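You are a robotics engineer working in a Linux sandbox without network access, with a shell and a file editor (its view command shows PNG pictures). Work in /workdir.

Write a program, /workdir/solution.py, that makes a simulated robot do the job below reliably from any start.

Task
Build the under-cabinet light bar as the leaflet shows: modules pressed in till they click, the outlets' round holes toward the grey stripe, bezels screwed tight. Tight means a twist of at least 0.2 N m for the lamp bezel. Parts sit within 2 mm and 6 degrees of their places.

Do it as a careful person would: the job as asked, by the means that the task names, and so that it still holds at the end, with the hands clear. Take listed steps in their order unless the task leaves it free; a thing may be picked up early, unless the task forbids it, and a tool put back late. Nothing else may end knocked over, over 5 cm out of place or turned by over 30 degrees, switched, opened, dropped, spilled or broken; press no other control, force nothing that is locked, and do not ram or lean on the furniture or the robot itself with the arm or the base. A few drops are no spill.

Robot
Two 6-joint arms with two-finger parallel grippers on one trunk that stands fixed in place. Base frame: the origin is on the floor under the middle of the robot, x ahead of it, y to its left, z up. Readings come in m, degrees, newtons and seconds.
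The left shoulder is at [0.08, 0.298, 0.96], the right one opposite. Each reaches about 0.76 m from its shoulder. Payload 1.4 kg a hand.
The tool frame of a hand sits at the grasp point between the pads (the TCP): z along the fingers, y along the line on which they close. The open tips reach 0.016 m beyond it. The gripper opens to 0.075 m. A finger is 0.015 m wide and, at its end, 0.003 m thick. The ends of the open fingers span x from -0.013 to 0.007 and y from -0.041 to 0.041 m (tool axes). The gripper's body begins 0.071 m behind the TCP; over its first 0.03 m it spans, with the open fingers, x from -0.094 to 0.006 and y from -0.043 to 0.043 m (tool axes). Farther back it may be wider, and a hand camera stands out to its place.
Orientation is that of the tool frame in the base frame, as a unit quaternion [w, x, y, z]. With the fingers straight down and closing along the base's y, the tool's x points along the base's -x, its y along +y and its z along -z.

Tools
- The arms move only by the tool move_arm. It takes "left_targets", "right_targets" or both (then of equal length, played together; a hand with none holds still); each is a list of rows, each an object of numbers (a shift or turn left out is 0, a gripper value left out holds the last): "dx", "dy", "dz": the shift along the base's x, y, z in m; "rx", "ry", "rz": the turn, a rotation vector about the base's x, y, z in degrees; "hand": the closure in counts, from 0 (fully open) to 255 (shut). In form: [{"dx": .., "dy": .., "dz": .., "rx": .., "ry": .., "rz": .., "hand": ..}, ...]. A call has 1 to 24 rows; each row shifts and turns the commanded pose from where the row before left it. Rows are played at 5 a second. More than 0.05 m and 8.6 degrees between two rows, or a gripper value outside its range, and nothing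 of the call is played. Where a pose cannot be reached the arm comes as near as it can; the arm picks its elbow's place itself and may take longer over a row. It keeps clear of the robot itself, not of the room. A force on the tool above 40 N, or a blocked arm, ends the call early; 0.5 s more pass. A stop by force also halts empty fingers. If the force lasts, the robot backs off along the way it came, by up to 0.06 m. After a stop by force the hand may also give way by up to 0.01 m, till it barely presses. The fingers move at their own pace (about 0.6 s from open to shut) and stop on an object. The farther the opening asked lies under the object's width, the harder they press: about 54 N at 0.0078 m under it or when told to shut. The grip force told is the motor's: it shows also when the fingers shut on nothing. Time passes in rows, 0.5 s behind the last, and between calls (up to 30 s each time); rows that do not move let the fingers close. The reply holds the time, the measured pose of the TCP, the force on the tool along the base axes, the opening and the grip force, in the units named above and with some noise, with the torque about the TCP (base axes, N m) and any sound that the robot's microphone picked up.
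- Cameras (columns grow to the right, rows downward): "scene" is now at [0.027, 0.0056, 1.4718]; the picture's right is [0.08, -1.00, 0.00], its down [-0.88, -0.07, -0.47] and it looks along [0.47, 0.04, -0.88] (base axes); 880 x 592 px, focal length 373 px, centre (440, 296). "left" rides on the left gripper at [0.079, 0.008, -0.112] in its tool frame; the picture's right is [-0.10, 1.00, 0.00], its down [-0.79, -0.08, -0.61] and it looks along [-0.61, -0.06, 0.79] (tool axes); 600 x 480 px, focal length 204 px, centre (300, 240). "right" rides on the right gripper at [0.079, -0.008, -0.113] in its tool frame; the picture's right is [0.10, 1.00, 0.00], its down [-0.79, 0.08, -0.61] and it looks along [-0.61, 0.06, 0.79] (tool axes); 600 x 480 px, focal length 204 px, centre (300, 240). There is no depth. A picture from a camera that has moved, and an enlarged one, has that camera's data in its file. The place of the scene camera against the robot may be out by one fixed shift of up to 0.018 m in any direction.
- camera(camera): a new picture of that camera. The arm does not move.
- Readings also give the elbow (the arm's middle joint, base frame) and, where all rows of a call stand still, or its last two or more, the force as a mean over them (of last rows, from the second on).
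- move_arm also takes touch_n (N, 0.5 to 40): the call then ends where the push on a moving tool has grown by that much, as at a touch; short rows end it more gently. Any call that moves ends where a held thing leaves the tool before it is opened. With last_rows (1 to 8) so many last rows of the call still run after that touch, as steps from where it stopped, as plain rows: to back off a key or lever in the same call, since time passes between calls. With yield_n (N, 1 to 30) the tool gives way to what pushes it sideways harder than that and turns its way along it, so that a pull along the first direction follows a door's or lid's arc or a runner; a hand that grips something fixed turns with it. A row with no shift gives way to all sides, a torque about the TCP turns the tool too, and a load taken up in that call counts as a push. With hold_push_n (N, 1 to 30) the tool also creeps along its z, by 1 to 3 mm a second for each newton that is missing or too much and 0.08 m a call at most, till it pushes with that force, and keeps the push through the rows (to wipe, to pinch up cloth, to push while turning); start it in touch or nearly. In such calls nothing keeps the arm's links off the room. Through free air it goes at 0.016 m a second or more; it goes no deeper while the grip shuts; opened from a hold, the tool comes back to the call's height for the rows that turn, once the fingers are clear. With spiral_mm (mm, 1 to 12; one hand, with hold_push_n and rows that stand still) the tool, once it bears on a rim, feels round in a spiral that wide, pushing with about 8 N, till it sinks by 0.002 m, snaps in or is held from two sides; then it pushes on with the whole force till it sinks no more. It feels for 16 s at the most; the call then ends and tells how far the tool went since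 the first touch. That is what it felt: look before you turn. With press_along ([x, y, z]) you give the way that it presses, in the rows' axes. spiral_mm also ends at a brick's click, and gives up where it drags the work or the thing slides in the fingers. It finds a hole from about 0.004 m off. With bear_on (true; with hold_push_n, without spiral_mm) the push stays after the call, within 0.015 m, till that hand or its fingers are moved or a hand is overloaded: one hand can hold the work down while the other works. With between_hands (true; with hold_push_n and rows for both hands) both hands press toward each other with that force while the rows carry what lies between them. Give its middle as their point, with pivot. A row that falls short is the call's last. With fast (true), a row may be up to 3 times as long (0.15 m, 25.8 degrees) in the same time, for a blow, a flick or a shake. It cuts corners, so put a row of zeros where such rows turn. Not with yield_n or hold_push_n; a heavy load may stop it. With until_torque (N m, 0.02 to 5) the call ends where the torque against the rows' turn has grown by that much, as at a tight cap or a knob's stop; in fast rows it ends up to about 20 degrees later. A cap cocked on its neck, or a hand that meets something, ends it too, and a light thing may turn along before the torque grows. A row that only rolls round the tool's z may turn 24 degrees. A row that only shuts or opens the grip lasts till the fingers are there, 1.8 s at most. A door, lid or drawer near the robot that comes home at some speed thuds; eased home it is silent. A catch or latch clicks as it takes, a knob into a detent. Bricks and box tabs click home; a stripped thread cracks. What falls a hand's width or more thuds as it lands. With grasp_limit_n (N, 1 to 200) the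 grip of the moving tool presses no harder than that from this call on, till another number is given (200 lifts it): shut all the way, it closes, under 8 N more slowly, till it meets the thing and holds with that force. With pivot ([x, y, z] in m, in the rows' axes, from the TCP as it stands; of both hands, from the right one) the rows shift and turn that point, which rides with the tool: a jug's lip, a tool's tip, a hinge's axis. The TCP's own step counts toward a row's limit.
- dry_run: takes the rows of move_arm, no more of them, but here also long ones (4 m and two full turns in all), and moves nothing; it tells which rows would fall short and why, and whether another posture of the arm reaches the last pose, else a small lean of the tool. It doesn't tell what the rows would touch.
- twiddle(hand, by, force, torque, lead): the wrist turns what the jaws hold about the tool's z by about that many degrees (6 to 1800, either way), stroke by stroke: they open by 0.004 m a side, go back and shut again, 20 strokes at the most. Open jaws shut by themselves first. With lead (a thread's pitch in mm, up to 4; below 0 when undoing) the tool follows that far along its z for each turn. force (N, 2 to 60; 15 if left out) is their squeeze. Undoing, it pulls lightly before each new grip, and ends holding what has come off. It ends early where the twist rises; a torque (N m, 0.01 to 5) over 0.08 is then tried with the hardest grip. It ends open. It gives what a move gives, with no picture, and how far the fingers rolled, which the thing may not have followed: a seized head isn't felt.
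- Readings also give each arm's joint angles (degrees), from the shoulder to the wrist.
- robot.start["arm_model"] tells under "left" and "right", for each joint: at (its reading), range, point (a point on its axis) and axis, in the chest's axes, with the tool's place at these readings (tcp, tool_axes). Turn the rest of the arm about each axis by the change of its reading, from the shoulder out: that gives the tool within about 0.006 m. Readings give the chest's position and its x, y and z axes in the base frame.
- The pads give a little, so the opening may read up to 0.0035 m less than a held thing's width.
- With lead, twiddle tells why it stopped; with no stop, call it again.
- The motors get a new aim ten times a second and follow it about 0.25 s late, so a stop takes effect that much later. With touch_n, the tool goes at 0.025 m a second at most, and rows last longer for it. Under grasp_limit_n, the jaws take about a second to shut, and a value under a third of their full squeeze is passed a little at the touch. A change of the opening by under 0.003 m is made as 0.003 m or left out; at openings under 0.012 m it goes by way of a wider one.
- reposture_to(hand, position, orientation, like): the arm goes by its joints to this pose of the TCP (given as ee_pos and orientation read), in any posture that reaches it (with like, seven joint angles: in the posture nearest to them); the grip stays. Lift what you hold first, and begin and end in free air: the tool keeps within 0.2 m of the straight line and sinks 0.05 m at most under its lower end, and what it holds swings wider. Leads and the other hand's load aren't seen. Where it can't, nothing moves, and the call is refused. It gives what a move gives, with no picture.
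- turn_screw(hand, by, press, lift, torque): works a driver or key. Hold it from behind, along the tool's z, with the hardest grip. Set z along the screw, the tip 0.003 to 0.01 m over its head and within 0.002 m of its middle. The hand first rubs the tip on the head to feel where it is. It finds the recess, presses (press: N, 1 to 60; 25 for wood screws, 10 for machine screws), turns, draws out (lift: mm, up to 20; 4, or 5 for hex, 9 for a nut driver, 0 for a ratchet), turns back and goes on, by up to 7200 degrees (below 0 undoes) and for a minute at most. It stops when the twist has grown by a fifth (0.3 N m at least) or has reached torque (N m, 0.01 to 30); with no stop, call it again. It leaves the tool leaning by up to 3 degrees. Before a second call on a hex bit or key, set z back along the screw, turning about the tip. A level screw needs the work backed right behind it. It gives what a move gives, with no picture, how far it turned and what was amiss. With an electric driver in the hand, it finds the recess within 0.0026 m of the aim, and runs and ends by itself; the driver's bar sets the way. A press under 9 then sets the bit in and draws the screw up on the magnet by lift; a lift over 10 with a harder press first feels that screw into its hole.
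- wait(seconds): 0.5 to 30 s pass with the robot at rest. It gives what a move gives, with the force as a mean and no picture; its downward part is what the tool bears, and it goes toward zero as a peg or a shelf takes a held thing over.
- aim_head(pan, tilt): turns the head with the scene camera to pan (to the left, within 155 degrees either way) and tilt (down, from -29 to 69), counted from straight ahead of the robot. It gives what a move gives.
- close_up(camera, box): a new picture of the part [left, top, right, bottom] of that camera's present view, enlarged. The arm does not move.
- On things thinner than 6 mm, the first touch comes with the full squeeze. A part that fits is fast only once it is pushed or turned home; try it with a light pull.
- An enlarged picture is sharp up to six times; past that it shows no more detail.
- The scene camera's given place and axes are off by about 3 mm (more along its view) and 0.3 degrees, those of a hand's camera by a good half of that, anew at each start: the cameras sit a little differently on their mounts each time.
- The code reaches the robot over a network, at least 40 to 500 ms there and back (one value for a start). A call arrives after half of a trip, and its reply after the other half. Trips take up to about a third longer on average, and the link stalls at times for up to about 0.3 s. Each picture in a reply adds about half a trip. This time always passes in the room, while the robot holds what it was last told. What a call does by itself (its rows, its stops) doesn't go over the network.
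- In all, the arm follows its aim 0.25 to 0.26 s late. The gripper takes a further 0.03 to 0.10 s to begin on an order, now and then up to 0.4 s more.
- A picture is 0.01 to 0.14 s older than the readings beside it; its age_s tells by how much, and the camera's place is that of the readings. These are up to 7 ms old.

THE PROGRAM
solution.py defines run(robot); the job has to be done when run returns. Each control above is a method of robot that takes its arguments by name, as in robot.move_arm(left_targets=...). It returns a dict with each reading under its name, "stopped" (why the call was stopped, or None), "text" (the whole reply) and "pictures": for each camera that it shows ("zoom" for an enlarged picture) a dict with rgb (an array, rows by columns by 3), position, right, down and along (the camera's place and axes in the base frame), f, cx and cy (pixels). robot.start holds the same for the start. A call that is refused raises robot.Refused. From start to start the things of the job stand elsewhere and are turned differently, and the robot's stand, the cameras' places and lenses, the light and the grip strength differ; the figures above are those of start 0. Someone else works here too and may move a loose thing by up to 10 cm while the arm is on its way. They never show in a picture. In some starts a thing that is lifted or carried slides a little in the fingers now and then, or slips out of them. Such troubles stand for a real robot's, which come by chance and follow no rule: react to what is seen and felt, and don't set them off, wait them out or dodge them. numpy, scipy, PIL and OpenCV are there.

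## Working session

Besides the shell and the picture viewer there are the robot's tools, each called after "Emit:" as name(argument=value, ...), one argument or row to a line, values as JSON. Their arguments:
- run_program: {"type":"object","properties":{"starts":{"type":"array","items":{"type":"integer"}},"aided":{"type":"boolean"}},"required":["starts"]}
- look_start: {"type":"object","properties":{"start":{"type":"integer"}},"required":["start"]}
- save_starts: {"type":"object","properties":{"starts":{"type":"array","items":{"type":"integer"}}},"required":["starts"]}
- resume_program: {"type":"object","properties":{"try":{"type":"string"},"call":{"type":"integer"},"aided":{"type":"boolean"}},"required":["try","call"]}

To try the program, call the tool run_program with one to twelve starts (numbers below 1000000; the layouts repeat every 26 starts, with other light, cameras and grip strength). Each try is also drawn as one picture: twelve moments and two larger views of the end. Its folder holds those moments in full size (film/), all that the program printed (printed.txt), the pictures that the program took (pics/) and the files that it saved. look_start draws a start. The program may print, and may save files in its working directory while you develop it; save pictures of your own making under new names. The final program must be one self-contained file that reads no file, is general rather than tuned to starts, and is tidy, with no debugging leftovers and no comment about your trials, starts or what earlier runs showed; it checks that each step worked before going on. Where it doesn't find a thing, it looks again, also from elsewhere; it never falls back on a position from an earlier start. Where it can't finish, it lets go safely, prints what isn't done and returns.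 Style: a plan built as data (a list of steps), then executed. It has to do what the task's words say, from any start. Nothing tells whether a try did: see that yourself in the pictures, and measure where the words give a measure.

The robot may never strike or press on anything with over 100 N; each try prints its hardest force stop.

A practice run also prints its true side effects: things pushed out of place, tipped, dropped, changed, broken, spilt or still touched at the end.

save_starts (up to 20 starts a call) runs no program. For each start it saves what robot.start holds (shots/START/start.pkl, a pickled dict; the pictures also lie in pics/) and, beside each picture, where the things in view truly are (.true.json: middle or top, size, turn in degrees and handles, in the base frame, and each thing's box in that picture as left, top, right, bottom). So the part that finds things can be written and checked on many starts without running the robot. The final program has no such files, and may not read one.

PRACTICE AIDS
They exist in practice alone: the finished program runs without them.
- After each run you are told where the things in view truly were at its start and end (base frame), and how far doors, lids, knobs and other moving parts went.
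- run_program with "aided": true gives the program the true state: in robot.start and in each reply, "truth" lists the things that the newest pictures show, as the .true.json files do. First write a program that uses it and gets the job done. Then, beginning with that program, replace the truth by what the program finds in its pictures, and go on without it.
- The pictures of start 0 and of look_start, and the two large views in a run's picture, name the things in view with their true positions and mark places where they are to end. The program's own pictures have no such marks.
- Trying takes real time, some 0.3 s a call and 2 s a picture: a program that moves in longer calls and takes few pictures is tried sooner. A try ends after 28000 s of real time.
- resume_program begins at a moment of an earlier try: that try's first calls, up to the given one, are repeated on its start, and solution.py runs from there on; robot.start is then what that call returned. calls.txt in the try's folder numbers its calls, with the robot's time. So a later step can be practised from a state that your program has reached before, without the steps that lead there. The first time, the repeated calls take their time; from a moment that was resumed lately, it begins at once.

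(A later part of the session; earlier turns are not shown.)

```bash
cd /workdir; cat src/a_geometry.py src/b_shapes.py src/c_vision.py
```

```text
"""Builds the under-cabinet light bar with two arms and three cameras."""
import collections
import functools
import itertools
import math
import re

import cv2
import numpy as np
from scipy import ndimage
from scipy.spatial import ConvexHull
from scipy.spatial.transform import Rotation

MM = 0.001
DEG = math.pi / 180
TABLE_Z = 0.74
BAR_Z = 0.773
SIDES = ("left", "right")


# ---------------------------------------------------------------- poses

def turn(axis, angle):
    """Rotation by an angle in degrees about x (0), y (1) or z (2)."""
    c, s = math.cos(angle * DEG), math.sin(angle * DEG)
    if axis == 0:
        return np.array([[1, 0, 0], [0, c, -s], [0, s, c]])
    if axis == 1:
        return np.array([[c, 0, s], [0, 1, 0], [-s, 0, c]])
    return np.array([[c, -s, 0], [s, c, 0], [0, 0, 1]])


def rot(vector):
    x, y, z = vector
    angle = math.sqrt(x * x + y * y + z * z) + 1e-30
    k = np.array([[0, -z, y], [z, 0, -x], [-y, x, 0]]) / angle
    return np.eye(3) + math.sin(angle) * k + (1 - math.cos(angle)) * k @ k


def rotvec(matrix):
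    v = 0.5 * np.array([matrix[2, 1] - matrix[1, 2], matrix[0, 2] - matrix[2, 0], matrix[1, 0] - matrix[0, 1]])
    sine, cosine = math.sqrt(v @ v), (np.trace(matrix) - 1) / 2
    if cosine < -0.9:
        return Rotation.from_matrix(matrix).as_rotvec()
    return v * math.atan2(sine, cosine) / (sine + 1e-30)


def frame(position=(0, 0, 0), rotation=None):
    pose = np.eye(4)
    pose[:3, 3] = position
    if rotation is not None:
        pose[:3, :3] = rotation
    return pose


def upright(x, y, z, yaw=0.0):
    return frame((x, y, z), turn(2, yaw))


def inverse(pose):
    return frame(-pose[:3, :3].T @ pose[:3, 3], pose[:3, :3].T)


def shifted(pose, shift):
    return frame(pose[:3, 3] + shift, pose[:3, :3])


def raised(pose, height):
    return shifted(pose, (0, 0, height))


def apply(pose, points):
    return np.asarray(points) @ pose[:3, :3].T + pose[:3, 3]


def yaw_of(pose):
    return math.atan2(pose[1, 0] - pose[0, 1], pose[0, 0] + pose[1, 1]) / DEG


def lean_of(pose):
    return math.acos(min(1.0, max(-1.0, pose[2, 2]))) / DEG


def wrap(angle, period=360):
    return (angle + period / 2) % period - period / 2


def norm(vector):
    return float(np.linalg.norm(vector))


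def unit(vectors):
    return vectors / (np.linalg.norm(vectors, axis=-1, keepdims=True) + 1e-12)


def attitude(heading, tilt, bank=0.0):
    """Fingers down, leaning toward the heading by tilt; bank lifts one end of the closing line."""
    return turn(2, heading) @ turn(0, bank) @ turn(1, -tilt) @ np.diag([-1.0, 1.0, -1.0])


# ---------------------------------------------------------------- kinematics

ARM_BASE = {"left": np.array([0.06, 0.3, 0.96]), "right": np.array([0.06, -0.3, 0.96])}
SHOULDER, UPPER_ARM, FOREARM, WRIST = 0.02, 0.264, 0.2522, 0.074
HAND = np.array([0.044, 0.0, 0.1663])
JOINT_LOW = np.array([-120, -80, 0, -72, -86, -116])
JOINT_HIGH = np.array([120, 114, 155, 99, 86, 116])


def forward(side, q):
    """Tool pose for swing, shoulder, elbow, wrist pitch, wrist yaw and roll in degrees."""
    a, b, c = q[1] * DEG, (q[1] + q[2]) * DEG, (q[1] + q[2] + q[3]) * DEG
    out = SHOULDER + UPPER_ARM * math.sin(a) + FOREARM * math.sin(b) + WRIST * math.sin(c)
    up = UPPER_ARM * math.cos(a) + FOREARM * math.cos(b) + WRIST * math.cos(c)
    swing = turn(2, q[0])
    rotation = swing @ turn(1, c / DEG) @ turn(0, q[4]) @ turn(2, q[5])
    return frame(ARM_BASE[side] + swing @ (out, 0, up) + rotation @ HAND, rotation)


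def solve(side, rotations, positions):
    """Joint angles and spare reach for one or many tool poses."""
    w = positions - rotations @ HAND - ARM_BASE[side]
    swing = np.arctan2(w[..., 1], w[..., 0])
    cs, sn = np.cos(swing)[..., None], np.sin(swing)[..., None]
    ahead = cs * rotations[..., 0, :] + sn * rotations[..., 1, :]
    across = cs * rotations[..., 1, :] - sn * rotations[..., 0, :]
    pitch = np.arctan2(ahead[..., 2], rotations[..., 2, 2]) % (2 * np.pi)
    out = np.hypot(w[..., 0], w[..., 1]) - SHOULDER - WRIST * np.sin(pitch)
    up = w[..., 2] - WRIST * np.cos(pitch)
    span = np.hypot(out, up)
    elbow = np.arccos(np.clip((span ** 2 - UPPER_ARM ** 2 - FOREARM ** 2) / (2 * UPPER_ARM * FOREARM), -1, 1))
    shoulder = np.arctan2(out, up) - np.arctan2(FOREARM * np.sin(elbow), UPPER_ARM + FOREARM * np.cos(elbow))
    q = np.stack([swing, shoulder, elbow, pitch - shoulder - elbow, np.arcsin(np.clip(-across[..., 2], -1, 1)),
                  np.arctan2(across[..., 0], across[..., 1])], -1)
    return q / DEG, UPPER_ARM + FOREARM - span


def joints(side, pose):
    return solve(side, pose[:3, :3], pose[:3, 3])[0]


def jacobian(side, q, point):
    """Shift of a point of the tool (m) and the tool's turn, for a radian of each joint."""
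    pose = forward(side, q)
    columns = []
    for nudge in 0.01 * np.eye(6):
        moved = forward(side, q + nudge)
        columns.append(np.r_[apply(moved, point) - apply(pose, point), rotvec(moved[:3, :3] @ pose[:3, :3].T)])
    return np.array(columns).T / (0.01 * DEG)
# ---------------------------------------------------------------- shapes (given in mm)

class Shape:
    """Edges for matching against pictures and convex solids for hiding them.

    The origin is the middle of the underside. Polarity +1 means brighter on the left of an
    edge's direction as seen from the camera, -1 darker, 0 not known.
    """

    def __init__(self):
        self.samples = np.zeros((0, 12))
        self.cones = []
        self.solids = []
        self.openings = []
        self.hulls = []

    def _add(self, points, tangents, polarity, out=(0, 0, 0), fillet=0.0, weight=1.0):
        block = np.zeros((len(points), 12))
        block[:, :3], block[:, 3:6], block[:, 6:9] = points * MM, tangents, out
        block[:, 9:] = polarity, fillet * MM, weight
        self.samples = np.vstack([self.samples, block])

    def line(self, a, b, polarity=0, step=1.5, trim=1.0, **more):
        a, b = np.array(a, float), np.array(b, float)
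        length = norm(b - a)
        along = np.linspace(trim, length - trim, max(2, int(length / step)))
        self._add(a + along[:, None] * unit(b - a), unit(b - a), polarity, **more)

    def rectangle(self, x, y, z, half_x, half_y, polarity=0, rise=1, **more):
        corners = [(x - half_x, y - half_y, z), (x + half_x, y - half_y, z),
                   (x + half_x, y + half_y, z), (x - half_x, y + half_y, z)]
        for k, side in enumerate([(0, -1), (1, 0), (0, 1), (-1, 0)]):
            self.line(corners[k], corners[(k + 1) % 4], polarity, out=unit(np.array([*side, rise])), **more)

    def circle(self, radius, z, polarity=0, y=0.0, rise=1, **more):
        angles = np.linspace(0, 2 * np.pi, int(radius * 3.5) + 8, endpoint=False)
        radial = np.c_[np.cos(angles), np.sin(angles), 0 * angles]
        self._add(radial * radius + (0, y, z), np.cross((0, 0, 1), radial), polarity,
                  out=unit(radial + (0, 0, rise)), **more)

    def solid(self, corners):
        corners = np.array(corners, float) * MM
        self.solids.append(np.unique(ConvexHull(corners).equations.round(7), axis=0))
        self.hulls.append(corners)

    def joined(self, other, place):
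        """This shape with another one fixed to it."""
        whole, added = Shape(), other.samples.copy()
        added[:, :3] = apply(place, added[:, :3])
        added[:, 3:9] = (added[:, 3:9].reshape(-1, 2, 3) @ place[:3, :3].T).reshape(-1, 6)
        whole.samples = np.vstack([self.samples, added[added[:, 11] >= 1][::2]])
        whole.solids, whole.hulls = list(self.solids), list(self.hulls)
        for corners in other.hulls:
            whole.solid(apply(place, corners) / MM)
        whole.samples = whole.samples[whole.depth(whole.samples[:, :3]) < 1.2 * MM]
        return whole

    def depth(self, points):
        """How deep points lie within the solids; below 0 outside."""
        return np.max([-(points @ planes[:, :3].T + planes[:, 3]).max(-1) for planes in self.solids], 0)

    def box(self, x, y, z):
        self.solid(list(itertools.product(x, y, z)))

    def block(self, half_x, half_y, low, high, fillet=0.0, top=1.0, bottom=1.0):
        """A box with its edges; top and bottom weigh the level ones."""
        self.box((-half_x, half_x), (-half_y, half_y), (low, high))
        trim = 1.0 + fillet
        if top:
            self.rectangle(0, 0, high, half_x, half_y, fillet=fillet, trim=trim, weight=top)
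        if bottom:
            self.rectangle(0, 0, low, half_x, half_y, rise=-1, fillet=fillet, trim=trim, weight=bottom)
        for i, j in itertools.product((-1, 1), repeat=2):
            self.line((i * half_x, j * half_y, low), (i * half_x, j * half_y, high),
                      out=unit(np.array([i, j, 0])), fillet=fillet, trim=trim)

    def cone(self, low_radius, low, high_radius, high, y=0.0, outline=True):
        angles = np.arange(24) * np.pi / 12
        self.solid([(r * math.cos(a), y + r * math.sin(a), z)
                    for r, z in ((low_radius, low), (high_radius, high)) for a in angles])
        if outline:
            self.cones.append(np.array([low_radius, low, high_radius, high]) * MM)

    def edges(self, eye):
        """Points, directions, polarities and weights of the edges that show from a point."""
        s = self.samples
        points, tangents, out, fillet = s[:, :3], s[:, 3:6], s[:, 6:9], s[:, 10:11]
        grazing = unit(np.cross(tangents, points - eye))
        facing = (grazing * out).sum(1, keepdims=True)
        outline = abs(facing) > math.sqrt(0.5)
        points = points + fillet * (np.where(outline, grazing * np.sign(facing), out) - math.sqrt(2) * out)
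        found = [np.c_[points, tangents, s[:, 9], s[:, 11] * np.where(outline | (fillet < 1 * MM), 1, 0.15)[:, 0]]]
        for low_radius, low, high_radius, high in self.cones:
            slope = (high_radius - low_radius) / (high - low)
            cosine = (low_radius + slope * (eye[2] - low)) / (math.hypot(eye[0], eye[1]) + 1e-9)
            for sign in (-1, 1) if abs(cosine) < 0.95 else ():
                angle = math.atan2(eye[1], eye[0]) + sign * math.acos(cosine)
                radial = np.array([math.cos(angle), math.sin(angle), 0])
                a, b = radial * low_radius + (0, 0, low), radial * high_radius + (0, 0, high)
                steps = np.linspace(0.12, 0.88, max(2, int((high - low) / (1.5 * MM))))[:, None]
                found.append(np.c_[a + steps * (b - a), 0 * steps + unit(b - a), 0 * steps, 0 * steps + 1])
        found = np.vstack(found)
        points = found[:, :3]
        within, shut_in = np.zeros((2, len(points)), bool)
        for radius, z in np.reshape(self.openings, (-1, 2)) * MM:
            below = (np.hypot(points[:, 0], points[:, 1]) < radius + 1e-4) & (points[:, 2] < z - 1e-4)
            way_out = points + (eye - points) * (z - points[:, 2:]) / np.maximum(eye[2] - points[:, 2:], 1e-6)
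            within |= below
            shut_in |= below & (np.hypot(way_out[:, 0], way_out[:, 1]) > radius - 0.5 * MM)
        return found[~np.where(within, shut_in, self.hides(points, eye, -0.75 * MM))]

    def hides(self, points, eye, margin):
        hidden = np.zeros(len(points), bool)
        for planes in self.solids:
            height = points @ planes[:, :3].T + planes[:, 3] - margin
            climb = (eye - points) @ planes[:, :3].T
            cross = -height / np.where(abs(climb) < 1e-12, 1e-12, climb)
            enter = np.where(climb <= -1e-12, cross, 0).max(1).clip(0)
            hidden |= enter < np.where(climb > -1e-12, cross, 1).min(1).clip(None, 1)
        return hidden


SOCKETS = (172, 0, -172)
POCKETS = (110, 62, -62, -110)
BAR_END = 215


def bar_shape():
    """The housing; its origin is the middle of its top."""
    shape = Shape()
    shape.box((-40, 40), (-BAR_END, BAR_END), (-32, 0))
    shape.rectangle(0, 0, 0, 40, BAR_END, 1, step=2.5)
    for y in POCKETS:
        shape.rectangle(0, y, 0, 17.5, 14.5, -1)
    for y in SOCKETS:
        shape.circle(20, 5.8, -1, y=y)
        shape.cone(24, 0, 23.5, 5.8, y=y, outline=False)
    return shape


def module_shape(kind):
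    shape = Shape()
    shape.block(17.2, 14.2, 1.4, 21.2, top=0)
    shape.block(21.05, 17.5, 21.2, 32.05, fillet=1.5)
    if kind == "switch":
        shape.box((-13, 13), (-8.9, 8.9), (32, 35))
        shape.rectangle(0, 0, 35, 13, 8.9, weight=0.3)
    if kind == "usb":
        for x in (-6.8, 6.8):
            shape.rectangle(x, 0, 32.05, 2.4, 6.85, weight=0.2)
    return shape


def cover_shape():
    """The slot opens toward -y."""
    shape = Shape()
    shape.block(40.05, 7.75, 0.2, 29.9, fillet=0.65, bottom=0)
    shape.line((-40, 7.75, 0.2), (40, 7.75, 0.2))
    for x in (-1, 1):
        shape.line((40 * x, -7.75, 0.2), (40 * x, 7.75, 0.2))
        shape.line((40 * x, -7.75, 0.2), (12.75 * x, -7.75, 0.2))
    shape.samples[abs(shape.samples[:, 4]) > 0.5, 11] = 3
    return shape


def lamp_shape():
    shape = Shape()
    shape.cone(19.4, 0, 19.4, 15.6)
    shape.cone(8.5, 15.6, 7.2, 20.6)
    shape.circle(19.4, 15.6)
    shape.circle(19.4, 0.5, weight=0.5)
    shape.circle(19.4, 11.6, weight=0.3)
    shape.circle(19.4, 8.35, weight=0.3)
    shape.circle(8.5, 15.6, weight=0.3)
    shape.circle(7.2, 20.6, weight=0.5)
    return shape


def reflector_shape():
    shape = Shape()
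    shape.cone(19.25, 0, 19.25, 10.9)
    shape.circle(19.25, 10.9)
    shape.circle(19.25, 0.8, weight=0.3)
    shape.circle(16.3, 10.9)
    shape.circle(16.3, 6.4, weight=0.7)
    shape.circle(9.1, 3.4)
    shape.circle(9.1, 0.8, weight=0.5)
    shape.openings = [(16.3, 10.9), (9.1, 3.4)]
    return shape


def lens_shape():
    shape = Shape()
    shape.cone(19.3, 4, 19.3, 10.05)
    shape.circle(19.3, 10.05)
    shape.circle(19.3, 4)
    return shape


def bezel_shape():
    shape = Shape()
    shape.cone(28, 0, 28.7, 30)
    shape.cone(28.5, 30, 28, 37.3, outline=False)
    shape.circle(26.3, 39)
    shape.circle(15.8, 39, -1)
    shape.circle(28, 0.1, weight=0.5)
    return shape


def leaflet_shape():
    """A board that leans back from its foot."""
    shape = Shape()
    shape.line((0, -207, 0), (0, 207, 0))
    for y in (-207, 207):
        shape.line((0, y, 0), (38, y, 60), step=1)
    for x in range(0, 160, 4):
        shape.box((x - 2, 200), (-209, 209), (0, 1.65 * x + 9))
    return shape


def hand_shape(gap):
    """Fingers and gripper body in the tool frame."""
    shape = Shape()
    half = gap / MM / 2
    for side in (-1, 1):
        tip = [(x, side * (half + y), 15.5) for x in (-6, 7.2) for y in (0.3, 2.8)]
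        knee = [(x, side * (half + y), -12) for x in (-26, 7.6) for y in (0.3, 8)]
        root = [(x, side * (half + y), -60) for x in (-60, 8.5) for y in (2, 29)]
        shape.solid(tip + knee)
        shape.solid(knee + root)
    shape.box((-94, 9), (-70, 70), (-101, -68))
    return shape


BAR, LEAFLET = bar_shape(), leaflet_shape()
SHAPES = {"outlet": module_shape("outlet"), "usb": module_shape("usb"), "switch": module_shape("switch"),
          "cover": cover_shape(), "lamp": lamp_shape(), "reflector": reflector_shape(), "lens": lens_shape(),
          "bezel": bezel_shape()}
MODULES = ("outlet", "usb", "switch")
ROUND = ("lamp", "reflector", "lens", "bezel")
# ---------------------------------------------------------------- pictures

View = collections.namedtuple("View", "camera hand")


class Picture:
    """One camera picture with the camera's place as the robot reads it."""

    def __init__(self, camera, data):
        self.camera = camera
        self.rgb = np.asarray(data["rgb"])
        self.f, self.centre = float(data["f"]), np.array([data["cx"], data["cy"]], float)
        u, _, vt = np.linalg.svd(np.array([data["right"], data["down"], data["along"]], float).T)
        self.read = frame(data["position"], u @ vt)
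        self.image = cv2.GaussianBlur(self.rgb.astype(np.float32), (0, 0), 0.8)
        self.size = np.array(self.rgb.shape[1::-1])
        self.hand = None
        self._field = None

    def project(self, points):
        return self.centre + self.f * points[..., :2] / np.maximum(points[..., 2:], 1e-3)

    def inside(self, points, border=3):
        uv = self.project(points)
        return (points[..., 2] > 0.03) & ((uv > border) & (uv < self.size - border)).all(-1)

    def sample(self, uv, image=None):
        maps = (uv - 0.5).astype(np.float32).reshape(-1, uv.shape[-2], 2)
        values = cv2.remap(self.image if image is None else image, maps, None, cv2.INTER_LINEAR,
                           borderMode=cv2.BORDER_REPLICATE)
        return values.reshape(*uv.shape[:-1], -1)

    def normals(self, points, tangents):
        along = unit(self.project(points + 1e-4 * tangents) - self.project(points))
        return np.c_[along[:, 1], -along[:, 0]]

    def field(self):
        """Edge direction (as a doubled angle) and brightness slope, both scaled to at most one."""
        if self._field is None:
            self._field = edge_field(self.image)
        return self._field

    def trace(self, points, normals, polarity, reach):
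        """Pixel offsets along the normals to the likeliest edges, and those edges' strength."""
        steps = np.arange(-math.ceil(reach) - 2, math.ceil(reach) + 2.1, 0.5)
        lines = self.project(points)[:, None] + steps[:, None] * normals[:, None]
        across = normals[:, None, ::-1] * (1, -1)
        profile = sum(self.sample(lines + k * across) for k in (-1.2, 0, 1.2)) / 3
        slope = profile[:, 3:] - profile[:, :-3]
        size = np.sqrt((slope ** 2).mean(2))
        size = np.where(slope.sum(2) * polarity[:, None] < 0, 0.1 * size, size)
        steps = steps[:-3] + 0.75
        strength = size / (size + 3 + 0.03 * profile[:, 1:-2].mean(2))
        peak = (size[:, 1:-1] >= size[:, :-2]) & (size[:, 1:-1] > size[:, 2:])
        score = peak * (strength ** 2 * size ** 0.25 * np.exp(-0.5 * (steps / reach) ** 2))[:, 1:-1]
        rows, best = np.arange(len(points)), score.argmax(1) + 1
        a, b, c = size[rows, best - 1], size[rows, best], size[rows, best + 1]
        offset = steps[best] + 0.25 * np.clip((a - c) / np.minimum(a - 2 * b + c, -1e-6), -1, 1)
        brighter = slope[rows, best].mean(1) / (profile[rows, best + 1].mean(1) + 10)
        return offset + 0.45 * np.tanh(2 * brighter), strength[rows, best] * peak[rows, best - 1]


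def edge_field(image, blur=1.0):
    image = cv2.GaussianBlur(image, (0, 0), 0.7)
    gx, gy = cv2.Sobel(image, cv2.CV_32F, 1, 0) / 8, cv2.Sobel(image, cv2.CV_32F, 0, 1) / 8
    xx, yy, xy = (gx * gx).mean(2), (gy * gy).mean(2), (gx * gy).mean(2)
    power = xx + yy + (1.5 + 0.02 * image.mean(2)) ** 2
    field = np.dstack([(xx - yy) / power, 2 * xy / power, gx.mean(2) / np.sqrt(power), gy.mean(2) / np.sqrt(power)])
    return cv2.GaussianBlur(field, (0, 0), blur)


def edge_code(normals, polarity):
    """What edge_field holds on an ideal edge."""
    x, y, signed = normals[:, 0], normals[:, 1], abs(polarity)
    return np.c_[(x * x - y * y) * (1 - signed), 2 * x * y * (1 - signed), x * polarity, y * polarity]


def visible_edges(picture, shape, pose, blockers=()):
    """A shape's edges in camera axes; pose and the blockers' poses are in camera axes too."""
    edges = shape.edges(inverse(pose)[:3, 3])
    edges[:, :3], edges[:, 3:6] = apply(pose, edges[:, :3]), edges[:, 3:6] @ pose[:3, :3].T
    edges = edges[picture.inside(edges[:, :3])]
    for other, place, margin in blockers:
        back = inverse(place)
        edges = edges[~other.hides(apply(back, edges[:, :3]), back[:3, 3], margin)]
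    return edges


def shift_scores(picture, edges, shifts):
    """How well the edges lie on the picture's edges after each of the shifts (camera axes)."""
    edges = edges[::max(1, len(edges) // 150)]
    code = edge_code(picture.normals(edges[:, :3], edges[:, 3:6]), edges[:, 6]) * edges[:, 7:]
    points = edges[None, :, :3] + shifts[:, None]
    values = picture.sample(picture.project(points), picture.field()) * picture.inside(points)[..., None]
    return np.einsum("snk,nk->s", values, code) / edges[:, 7].sum()


def peaks(scores, count, width=3):
    """Indices of the highest local maxima of an array."""
    found = np.argwhere(scores == ndimage.maximum_filter(scores, width, mode="nearest"))
    return found[np.argsort(-scores[tuple(found.T)])[:count]]
```

```bash
cd /workdir; cat src/d_tracker.py src/e_arm.py
```

```text
# ---------------------------------------------------------------- where things truly are

ARM_STATE = {"left": 0, "right": 21}
SCENE_STATE, BAR_STATE, PART_STATE = slice(42, 48), slice(48, 51), slice(51, 57)
BACKLASH = 0.13
JOINT_SCATTER = 0.17


def twist(values):
    return frame(values[:3] * MM, rot(values[3:] * DEG))


class Tracker:
    """A Kalman filter over the arms' errors, the cameras' mounts, the bar and one part (mm, degrees).

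    Each arm has six joint offsets, three sags, six mount errors and six offsets that fade as it moves.
    """

    def __init__(self):
        arm_mean = np.r_[np.zeros(6), 0.4, 0.15, 2.0, np.zeros(12)]
        arm_spread = np.r_[[2.0] * 6, 0.4, 0.4, 1.5, [1.8] * 3, [0.17] * 3, [JOINT_SCATTER] * 6]
        self.state = np.r_[arm_mean, arm_mean, np.zeros(15)]
        self.cov = np.diag(np.r_[arm_spread, arm_spread, [10] * 3, [0.3] * 3, 30, 30, 5, np.zeros(6)] ** 2)
        self.mounts = {}
        self.shape, self.holder, self.nominal = None, None, np.eye(4)
        self.built = BAR

    def offsets(self, side, q, lag, state=None):
        own = (self.state if state is None else state)[ARM_STATE[side]:]
        a, b, c = np.sin(np.cumsum(q[1:4]) * DEG)
        wrist = 0.12 * c
        elbow = wrist + 0.48 * b
        sag = np.r_[0, own[6:9] * (elbow + 0.77 * a, elbow, wrist), 0, 0]
        return own[:6] + sag + own[15:21] - BACKLASH * lag

    def tool(self, side, q, lag, state=None):
        return forward(side, q + self.offsets(side, q, lag, state))

    def camera(self, picture, state=None):
        state = self.state if state is None else state
        if picture.hand is None:
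            return picture.read @ twist(state[SCENE_STATE])
        side, (q, lag, _) = picture.camera, picture.hand
        return self.tool(side, q, lag, state) @ self.mount(side, state)

    def mount(self, side, state):
        return self.mounts[side] @ twist(state[ARM_STATE[side] + 9:ARM_STATE[side] + 15])

    def bar(self, state=None):
        x, y, yaw = (self.state if state is None else state)[BAR_STATE]
        return upright(x * MM, y * MM, BAR_Z, yaw)

    def part(self, state=None):
        """The followed part's pose: in the frame of the hand or the bar that holds it, else in the base frame."""
        return self.nominal @ twist((self.state if state is None else state)[PART_STATE])

    def follow(self, shape, pose, spread, holder=None):
        self.shape, self.holder, self.nominal = shape, holder, pose
        self.state[PART_STATE] = 0
        self.cov[PART_STATE], self.cov[:, PART_STATE] = 0, 0
        self.loosen(PART_STATE, spread)

    def place_bar(self, x, y, yaw, spread):
        self.state[BAR_STATE] = x / MM, y / MM, yaw
        self.cov[BAR_STATE], self.cov[:, BAR_STATE] = 0, 0
        self.loosen(BAR_STATE, spread)

    def forget(self):
        self.follow(None, np.eye(4), np.zeros(6))

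    def loosen(self, where, spread):
        self.cov[where, where] += np.diag(np.array(spread, float) ** 2)

    def arm_moved(self, side, travel):
        keep = np.ones(len(self.state))
        where = slice(ARM_STATE[side] + 15, ARM_STATE[side] + 21)
        keep[where] = np.exp(-abs(travel) / 20)
        self.state *= keep
        self.cov *= np.outer(keep, keep)
        self.loosen(where, JOINT_SCATTER * np.sqrt(1 - keep[where] ** 2))

    def seen(self, picture, what, state=None):
        """Pose of the bar, the part or the hand in the camera's axes."""
        state = self.state if state is None else state
        if what == "hand":
            return inverse(self.mount(picture.camera, state))
        if what == "part" and self.holder in SIDES:
            return inverse(self.mount(self.holder, state)) @ self.part(state)
        pose = inverse(self.camera(picture, state))
        if what == "bar" or self.holder == "bar":
            pose = pose @ self.bar(state)
        return pose if what == "bar" else pose @ self.part(state)

    def _slopes(self, picture, what):
        """How the pose in the camera's axes twists with each entry of the state."""
        back = inverse(self.seen(picture, what))
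        slopes = np.zeros((6, len(self.state)))
        start = ARM_STATE.get(picture.camera)
        own = np.r_[SCENE_STATE] if start is None else np.arange(start, start + 21)
        for k in np.r_[own, BAR_STATE, PART_STATE]:
            state = self.state.copy()
            state[k] += 0.01
            change = self.seen(picture, what, state) @ back
            slopes[:, k] = np.r_[change[:3, 3], rotvec(change[:3, :3])] / 0.01
        return slopes

    def edges(self, picture, what):
        bar, blockers = self.seen(picture, "bar"), []
        if picture.hand is not None:
            blockers.append((hand_shape(picture.hand[2]), self.seen(picture, "hand"), 1.2 * MM))
        if what == "part":
            blockers.append((self.built, bar, -0.5 * MM))
            return visible_edges(picture, self.shape, self.seen(picture, "part"), blockers)
        if self.shape is not None and self.holder in (None, "bar", picture.camera):
            blockers.append((self.shape, self.seen(picture, "part"), 1.5 * MM))
        return visible_edges(picture, self.built, bar, blockers)

    def _guesses(self, picture, what, span, rolls, count):
        """States for the best of a grid of shifts across the view, and of rolls about it."""
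        edges = self.edges(picture, what)
        if len(edges) < 12:
            return []
        ray = unit(np.median(edges[:, :3], axis=0))
        middle = ray * np.median(np.linalg.norm(edges[:, :3], axis=1))
        a = unit(np.cross(ray, (0, 1, 0)))
        b = np.cross(ray, a)
        steps = np.linspace(-span, span, 2 * min(25, int(span * picture.f / middle[2] / 1.5) + 1) + 1)
        shifts = (steps[:, None, None] * a + steps[:, None] * b).reshape(-1, 3)
        scores = []
        for roll in rolls:
            rolled, spin = edges.copy(), rot(ray * roll * DEG)
            rolled[:, :3], rolled[:, 3:6] = edges[:, :3] @ spin.T, edges[:, 3:6] @ spin.T
            scores.append(shift_scores(picture, rolled, shifts).reshape(len(steps), -1))
        rows = [np.r_[a, np.cross(middle, a)], np.r_[b, np.cross(middle, b)], np.r_[0, 0, 0, ray]]
        used = 3 if len(rolls) > 1 else 2
        slopes = np.array(rows[:used]) @ self._slopes(picture, what)
        noise = np.diag(np.array([0.1 * MM, 0.1 * MM, 0.5 * DEG])[:used] ** 2)
        gain = self.cov @ slopes.T @ np.linalg.inv(slopes @ self.cov @ slopes.T + noise)
        return [self.state + gain @ np.array([steps[i], steps[j], rolls[k] * DEG])[:used]
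                for k, i, j in peaks(np.array(scores), count)]

    def _measure(self, picture, what, reach, slopes):
        edges = self.edges(picture, what)
        if len(edges) < 12:
            return None
        points = edges[:, :3]
        normals = picture.normals(points, edges[:, 3:6])
        scale = picture.f / points[:, 2]
        reach = max(1.2, reach * MM * float(np.median(scale)))
        offset, strength = picture.trace(points, normals, edges[:, 6], reach)
        push = np.c_[normals, -(normals * points[:, :2]).sum(1) / points[:, 2]] * scale[:, None]
        noise = np.hypot(0.3, 0.1 * MM * scale)
        return (np.c_[push, np.cross(points, push)] @ slopes, offset, strength, edges[:, 7], noise, reach)

    def _refine(self, pictures, what, start, reaches):
        """Draws the state onto the pictures' edges. Returns the covariance and the share of edges found."""
        slopes, identity = None, np.eye(len(start))
        for reach in reaches:
            if slopes is None or reach > 1.5:
                slopes = [self._slopes(picture, what) for picture in pictures]
            found = [self._measure(picture, what, reach, slope) for picture, slope in zip(pictures, slopes)]
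            found = [measured for measured in found if measured]
            step = np.zeros(len(start))
            for _ in range(4):
                normal, pull = 0 * identity, 0 * step
                for rows, offset, strength, weight, noise, pixels in found:
                    miss = (offset - rows @ step) / np.maximum(1.5 * noise, 0.4 * pixels)
                    weights = weight * strength ** 2 / (1 + miss ** 2) ** 2 / noise ** 2 / (1 + weight.sum() / 60)
                    normal += rows.T @ (rows * weights[:, None])
                    pull += rows.T @ (weights * offset)
                cov = np.linalg.solve(identity + self.cov @ normal, self.cov)
                step = start - self.state + cov @ (pull - normal @ (start - self.state))
            self.state = self.state + step
        hits = sum(weight @ ((abs(offset - rows @ step) < 2.2 * noise) & (strength > 0.35))
                   for rows, offset, strength, weight, noise, _ in found)
        return (cov + cov.T) / 2, hits / (8 + sum(measured[3].sum() for measured in found))

    def fit(self, pictures, what, span=0, rolls=(0,), least=0.5):
        """Fits the bar or the part, first sought up to span (mm) from where it is expected.

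        Returns the share of its edges that were found; under the least share nothing is changed.
        """
        start = self.state
        reaches = (6, 4, 3, 2, 1.2, 0.7, 0.5) if len(rolls) > 1 else (2, 1.2, 0.7, 0.5)
        guesses = self._guesses(pictures[0], what, span * MM, rolls, 3) if span else []
        best = (0.0, start, self.cov)
        for guess in guesses[:1] + [start] + guesses[1:]:
            self.state = guess
            cov, share = self._refine(pictures, what, start, reaches)
            if share > best[0]:
                best = (share, self.state, cov)
            if share > 0.75:
                break
        self.state, self.cov = best[1:] if best[0] >= least else (start, self.cov)
        return best[0]
# ---------------------------------------------------------------- arms

FRICTION = np.array([0.36, 1.4, 0.7, 0.68, 0.66, 0.58])
STIFFNESS = np.array([80, 80, 80, 10, 10, 10]) * DEG
PARK_JOINTS = {"left": np.array([55.0, 10, 90, 75, 0, 0]), "right": np.array([-55.0, 10, 90, 75, 0, 0])}
OPEN = 75 * MM
DOWN = np.array([0, 0, -1.0])


class Trouble(Exception):
    """Something didn't go as it should."""


def read_pose(reply, side):
    w, x, y, z = reply[side + "_orientation"]
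    return frame(reply[side + "_ee_pos"], Rotation.from_quat([x, y, z, w]).as_matrix())


def counts(gap):
    return float(np.clip(255 * (1 - gap / OPEN), 0, 255))


class Arm:
    """Moves one arm to true poses, leading each joint by its friction."""

    def __init__(self, robot, tracker, side):
        self.robot, self.tracker, self.side = robot, tracker, side
        self.q = joints(side, read_pose(robot.start, side))
        self.aim, self.lag = self.q.copy(), np.zeros(6)
        self.friction, self.doubt = FRICTION.copy(), np.full(6, 0.5)
        self.reply, self.gap, self.clicked = robot.start, robot.start[side + "_finger_gap"], False
        model, eye = robot.start["arm_model"][side], Picture(side, robot.start["pictures"][side])
        chest = frame(robot.start["chest position"], np.array(robot.start["chest axes"]).T)
        u, _, vt = np.linalg.svd(np.array(model["tool_axes"]).T)
        tracker.mounts[side] = inverse(chest @ frame(model["tcp"], u @ vt)) @ eye.read

    def pose(self):
        return self.tracker.tool(self.side, self.q, self.lag)

    def view(self):
        """A stand-in for a picture taken now, to tell where things would show."""
        return View(self.side, (self.q, self.lag, self.gap))

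    def wanted(self, pose):
        """The joint readings at which the tool truly has this pose."""
        true = joints(self.side, pose)
        return true - self.tracker.offsets(self.side, true, self.lag)

    def note(self, reply):
        q = joints(self.side, read_pose(reply, self.side))
        self.tracker.arm_moved(self.side, np.maximum(abs(q - self.q) - 0.1, 0))
        self.q, self.reply, self.gap = q, reply, reply[self.side + "_finger_gap"]
        self.clicked |= bool(re.search(r"heard:.*(snap|click)", reply["text"]))
        if reply["stopped"]:
            self.aim, self.doubt = self.q.copy(), np.full(6, 2.0)

    def line(self, pose, start=None, step=25 * MM):
        """Joint readings along a straight way."""
        start = self.pose() if start is None else start
        shift, spin = pose[:3, 3] - start[:3, 3], rotvec(pose[:3, :3] @ start[:3, :3].T)
        n = max(1, math.ceil(norm(shift) / step), math.ceil(norm(spin) / (5 * DEG)))
        return [self.wanted(frame(start[:3, 3] + shift * k / n, rot(spin * k / n) @ start[:3, :3]))
                for k in range(1, n + 1)]

    def sweep(self, goal, start=None, pace=1.0):
        """Joint readings along a way on which all joints turn evenly."""
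        start = self.q if start is None else start
        n = 1
        while True:
            path = [start + (goal - start) * k / n for k in range(n + 1)]
            longest = max(self._steps(a, b) for a, b in zip(path, path[1:])) / pace
            if longest <= 1:
                return path[1:]
            n = math.ceil(n * longest)

    def _steps(self, a, b):
        a, b = forward(self.side, a), forward(self.side, b)
        return max(norm(b[:3, 3] - a[:3, 3]) / 0.045, norm(rotvec(b[:3, :3] @ a[:3, :3].T)) / (8 * DEG))

    def strain(self, q, point, force):
        """How far the soft joints' aim must lie beyond them for a point of the tool to push so."""
        return jacobian(self.side, q, point)[:3].T @ force / STIFFNESS

    def rows(self, path, point=(0, 0, 0), force=(0, 0, 0)):
        """Rows for a way of joint readings; the commanded pose is taken to follow them."""
        rows, last = [], self.q
        for q in path:
            moving = np.clip(abs(q - last) / 0.15, 0, 1)
            self.lag = self.lag + moving * (np.sign(q - last) - self.lag)
            rows += self.rows_to(q + self.lag * self.friction + (self.strain(q, point, force) if any(force) else 0))
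            last = q
        return rows

    def rows_to(self, aim):
        rows = []
        for q in self.sweep(np.maximum(aim, (-999, -999, 3, -999, -999, -999)), self.aim):
            a, b = forward(self.side, self.aim), forward(self.side, q)
            values = np.r_[b[:3, 3] - a[:3, 3], rotvec(b[:3, :3] @ a[:3, :3].T) / DEG]
            rows.append(dict(zip(("dx", "dy", "dz", "rx", "ry", "rz"), map(float, values))))
            self.aim = q
        return rows

    def play(self, rows, may_stop=False, **options):
        """Plays rows and tells whether all of them ran."""
        for first in range(0, len(rows), 24):
            self.note(self.robot.move_arm(**{self.side + "_targets": rows[first:first + 24]}, **options))
            if self.reply["stopped"] and may_stop:
                return False
            if self.reply["stopped"]:
                raise Trouble(f"the {self.side} arm was stopped: {self.reply['stopped']}")
        return True

    def follow(self, path, rest=3):
        """Goes a way through free air. Where the joints come to rest tells of their aim and friction."""
        travel = path[-1] - (path[-4] if len(path) > 3 else self.q)
        before = (self.q, self.aim, self.lag)  #D
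        self.play(self.rows(path) + [{}] * rest)
        moves(self, before, path, rest)  #D
        if rest and abs(self.q - path[-1]).max() > 8:
            self.aim, self.doubt = self.q.copy(), np.full(6, 2.0)
            raise Trouble(f"the {self.side} arm didn't get where it was sent")
        sure = (abs(travel) > 0.6) & (travel * self.lag > 0) & (rest > 1)
        error = sure * np.clip(self.q - path[-1], -2, 2)
        self.doubt += 0.01
        gain = sure * self.doubt / (self.doubt + 0.15)
        self.aim = self.aim + gain * error
        self.doubt *= 1 - gain
        self.friction = np.clip(self.friction - 0.12 * (1 - gain) * self.lag * error, 0.4 * FRICTION, 2 * FRICTION)

    def go(self, pose, step=25 * MM, rest=3):
        self.follow(self.line(pose, step=step), rest)

    def rise(self, height, step=10 * MM):
        self.go(raised(self.pose(), height), step, rest=2)

    def bear(self, keys, point, rest=1, **options):
        """Goes through pairs of a pose and the force with which a point of the tool is to push there."""
        rows = []
        self.lag[1] = 1
        for pose, force in keys:
            q = self.wanted(pose)
            rows += self.rows_to(q + self.lag * self.friction * (1, 1, 1, 0, 0, 0) + self.strain(q, point, force))
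        return self.play(rows + [{}] * rest, **options)

    def relax(self):
        """Stops pushing, and stays."""
        self.play(self.rows_to(self.q + np.clip(self.aim - self.q, -0.5 * self.friction, 0.5 * self.friction)) + [{}])

    def spread(self, gap):
        if abs(gap - self.gap) > 1.5 * MM:
            self.play([{"hand": counts(gap)}])

    def shut(self, force):
        self.play([{"hand": 255}, {}], grasp_limit_n=force)

    def picture(self, around=None, radius=None):
        """The hand camera's whole view, or an enlarged one round a point in the camera's axes."""
        if around is None:
            data = self.robot.camera(camera=self.side)["pictures"][self.side]
        else:
            whole = self.robot.start["pictures"][self.side]
            size = np.array(np.shape(whole["rgb"])[1::-1])
            middle = np.array([whole["cx"], whole["cy"]]) + whole["f"] * around[:2] / around[2]
            half = size / size[1] * np.clip(whole["f"] * radius / around[2], size[1] / 12, size[1] / 2.2)
            middle = np.clip(middle, half + 0.01, size - half - 0.01)
            data = enlarge(self.robot, self.side, middle - half, middle + half)
        picture = Picture(self.side, data)
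        q = joints(self.side, picture.read @ inverse(self.tracker.mounts[self.side]))
        picture.hand = (q, self.lag.copy(), self.gap)
        return picture


def enlarge(robot, camera, low, high):
    return robot.close_up(camera=camera, box=[float(v) for v in (*low, *high)])["pictures"]["zoom"]


def move_both(left, right, left_path, right_path):
    rows = [left.rows(left_path), right.rows(right_path)]
    count = max(map(len, rows)) + 3
    rows = [own + [{}] * (count - len(own)) for own in rows]
    for first in range(0, count, 24):
        reply = left.robot.move_arm(left_targets=rows[0][first:first + 24], right_targets=rows[1][first:first + 24])
        left.note(reply)
        right.note(reply)
        if reply["stopped"]:
            raise Trouble(f"the arms were stopped: {reply['stopped']}")
```

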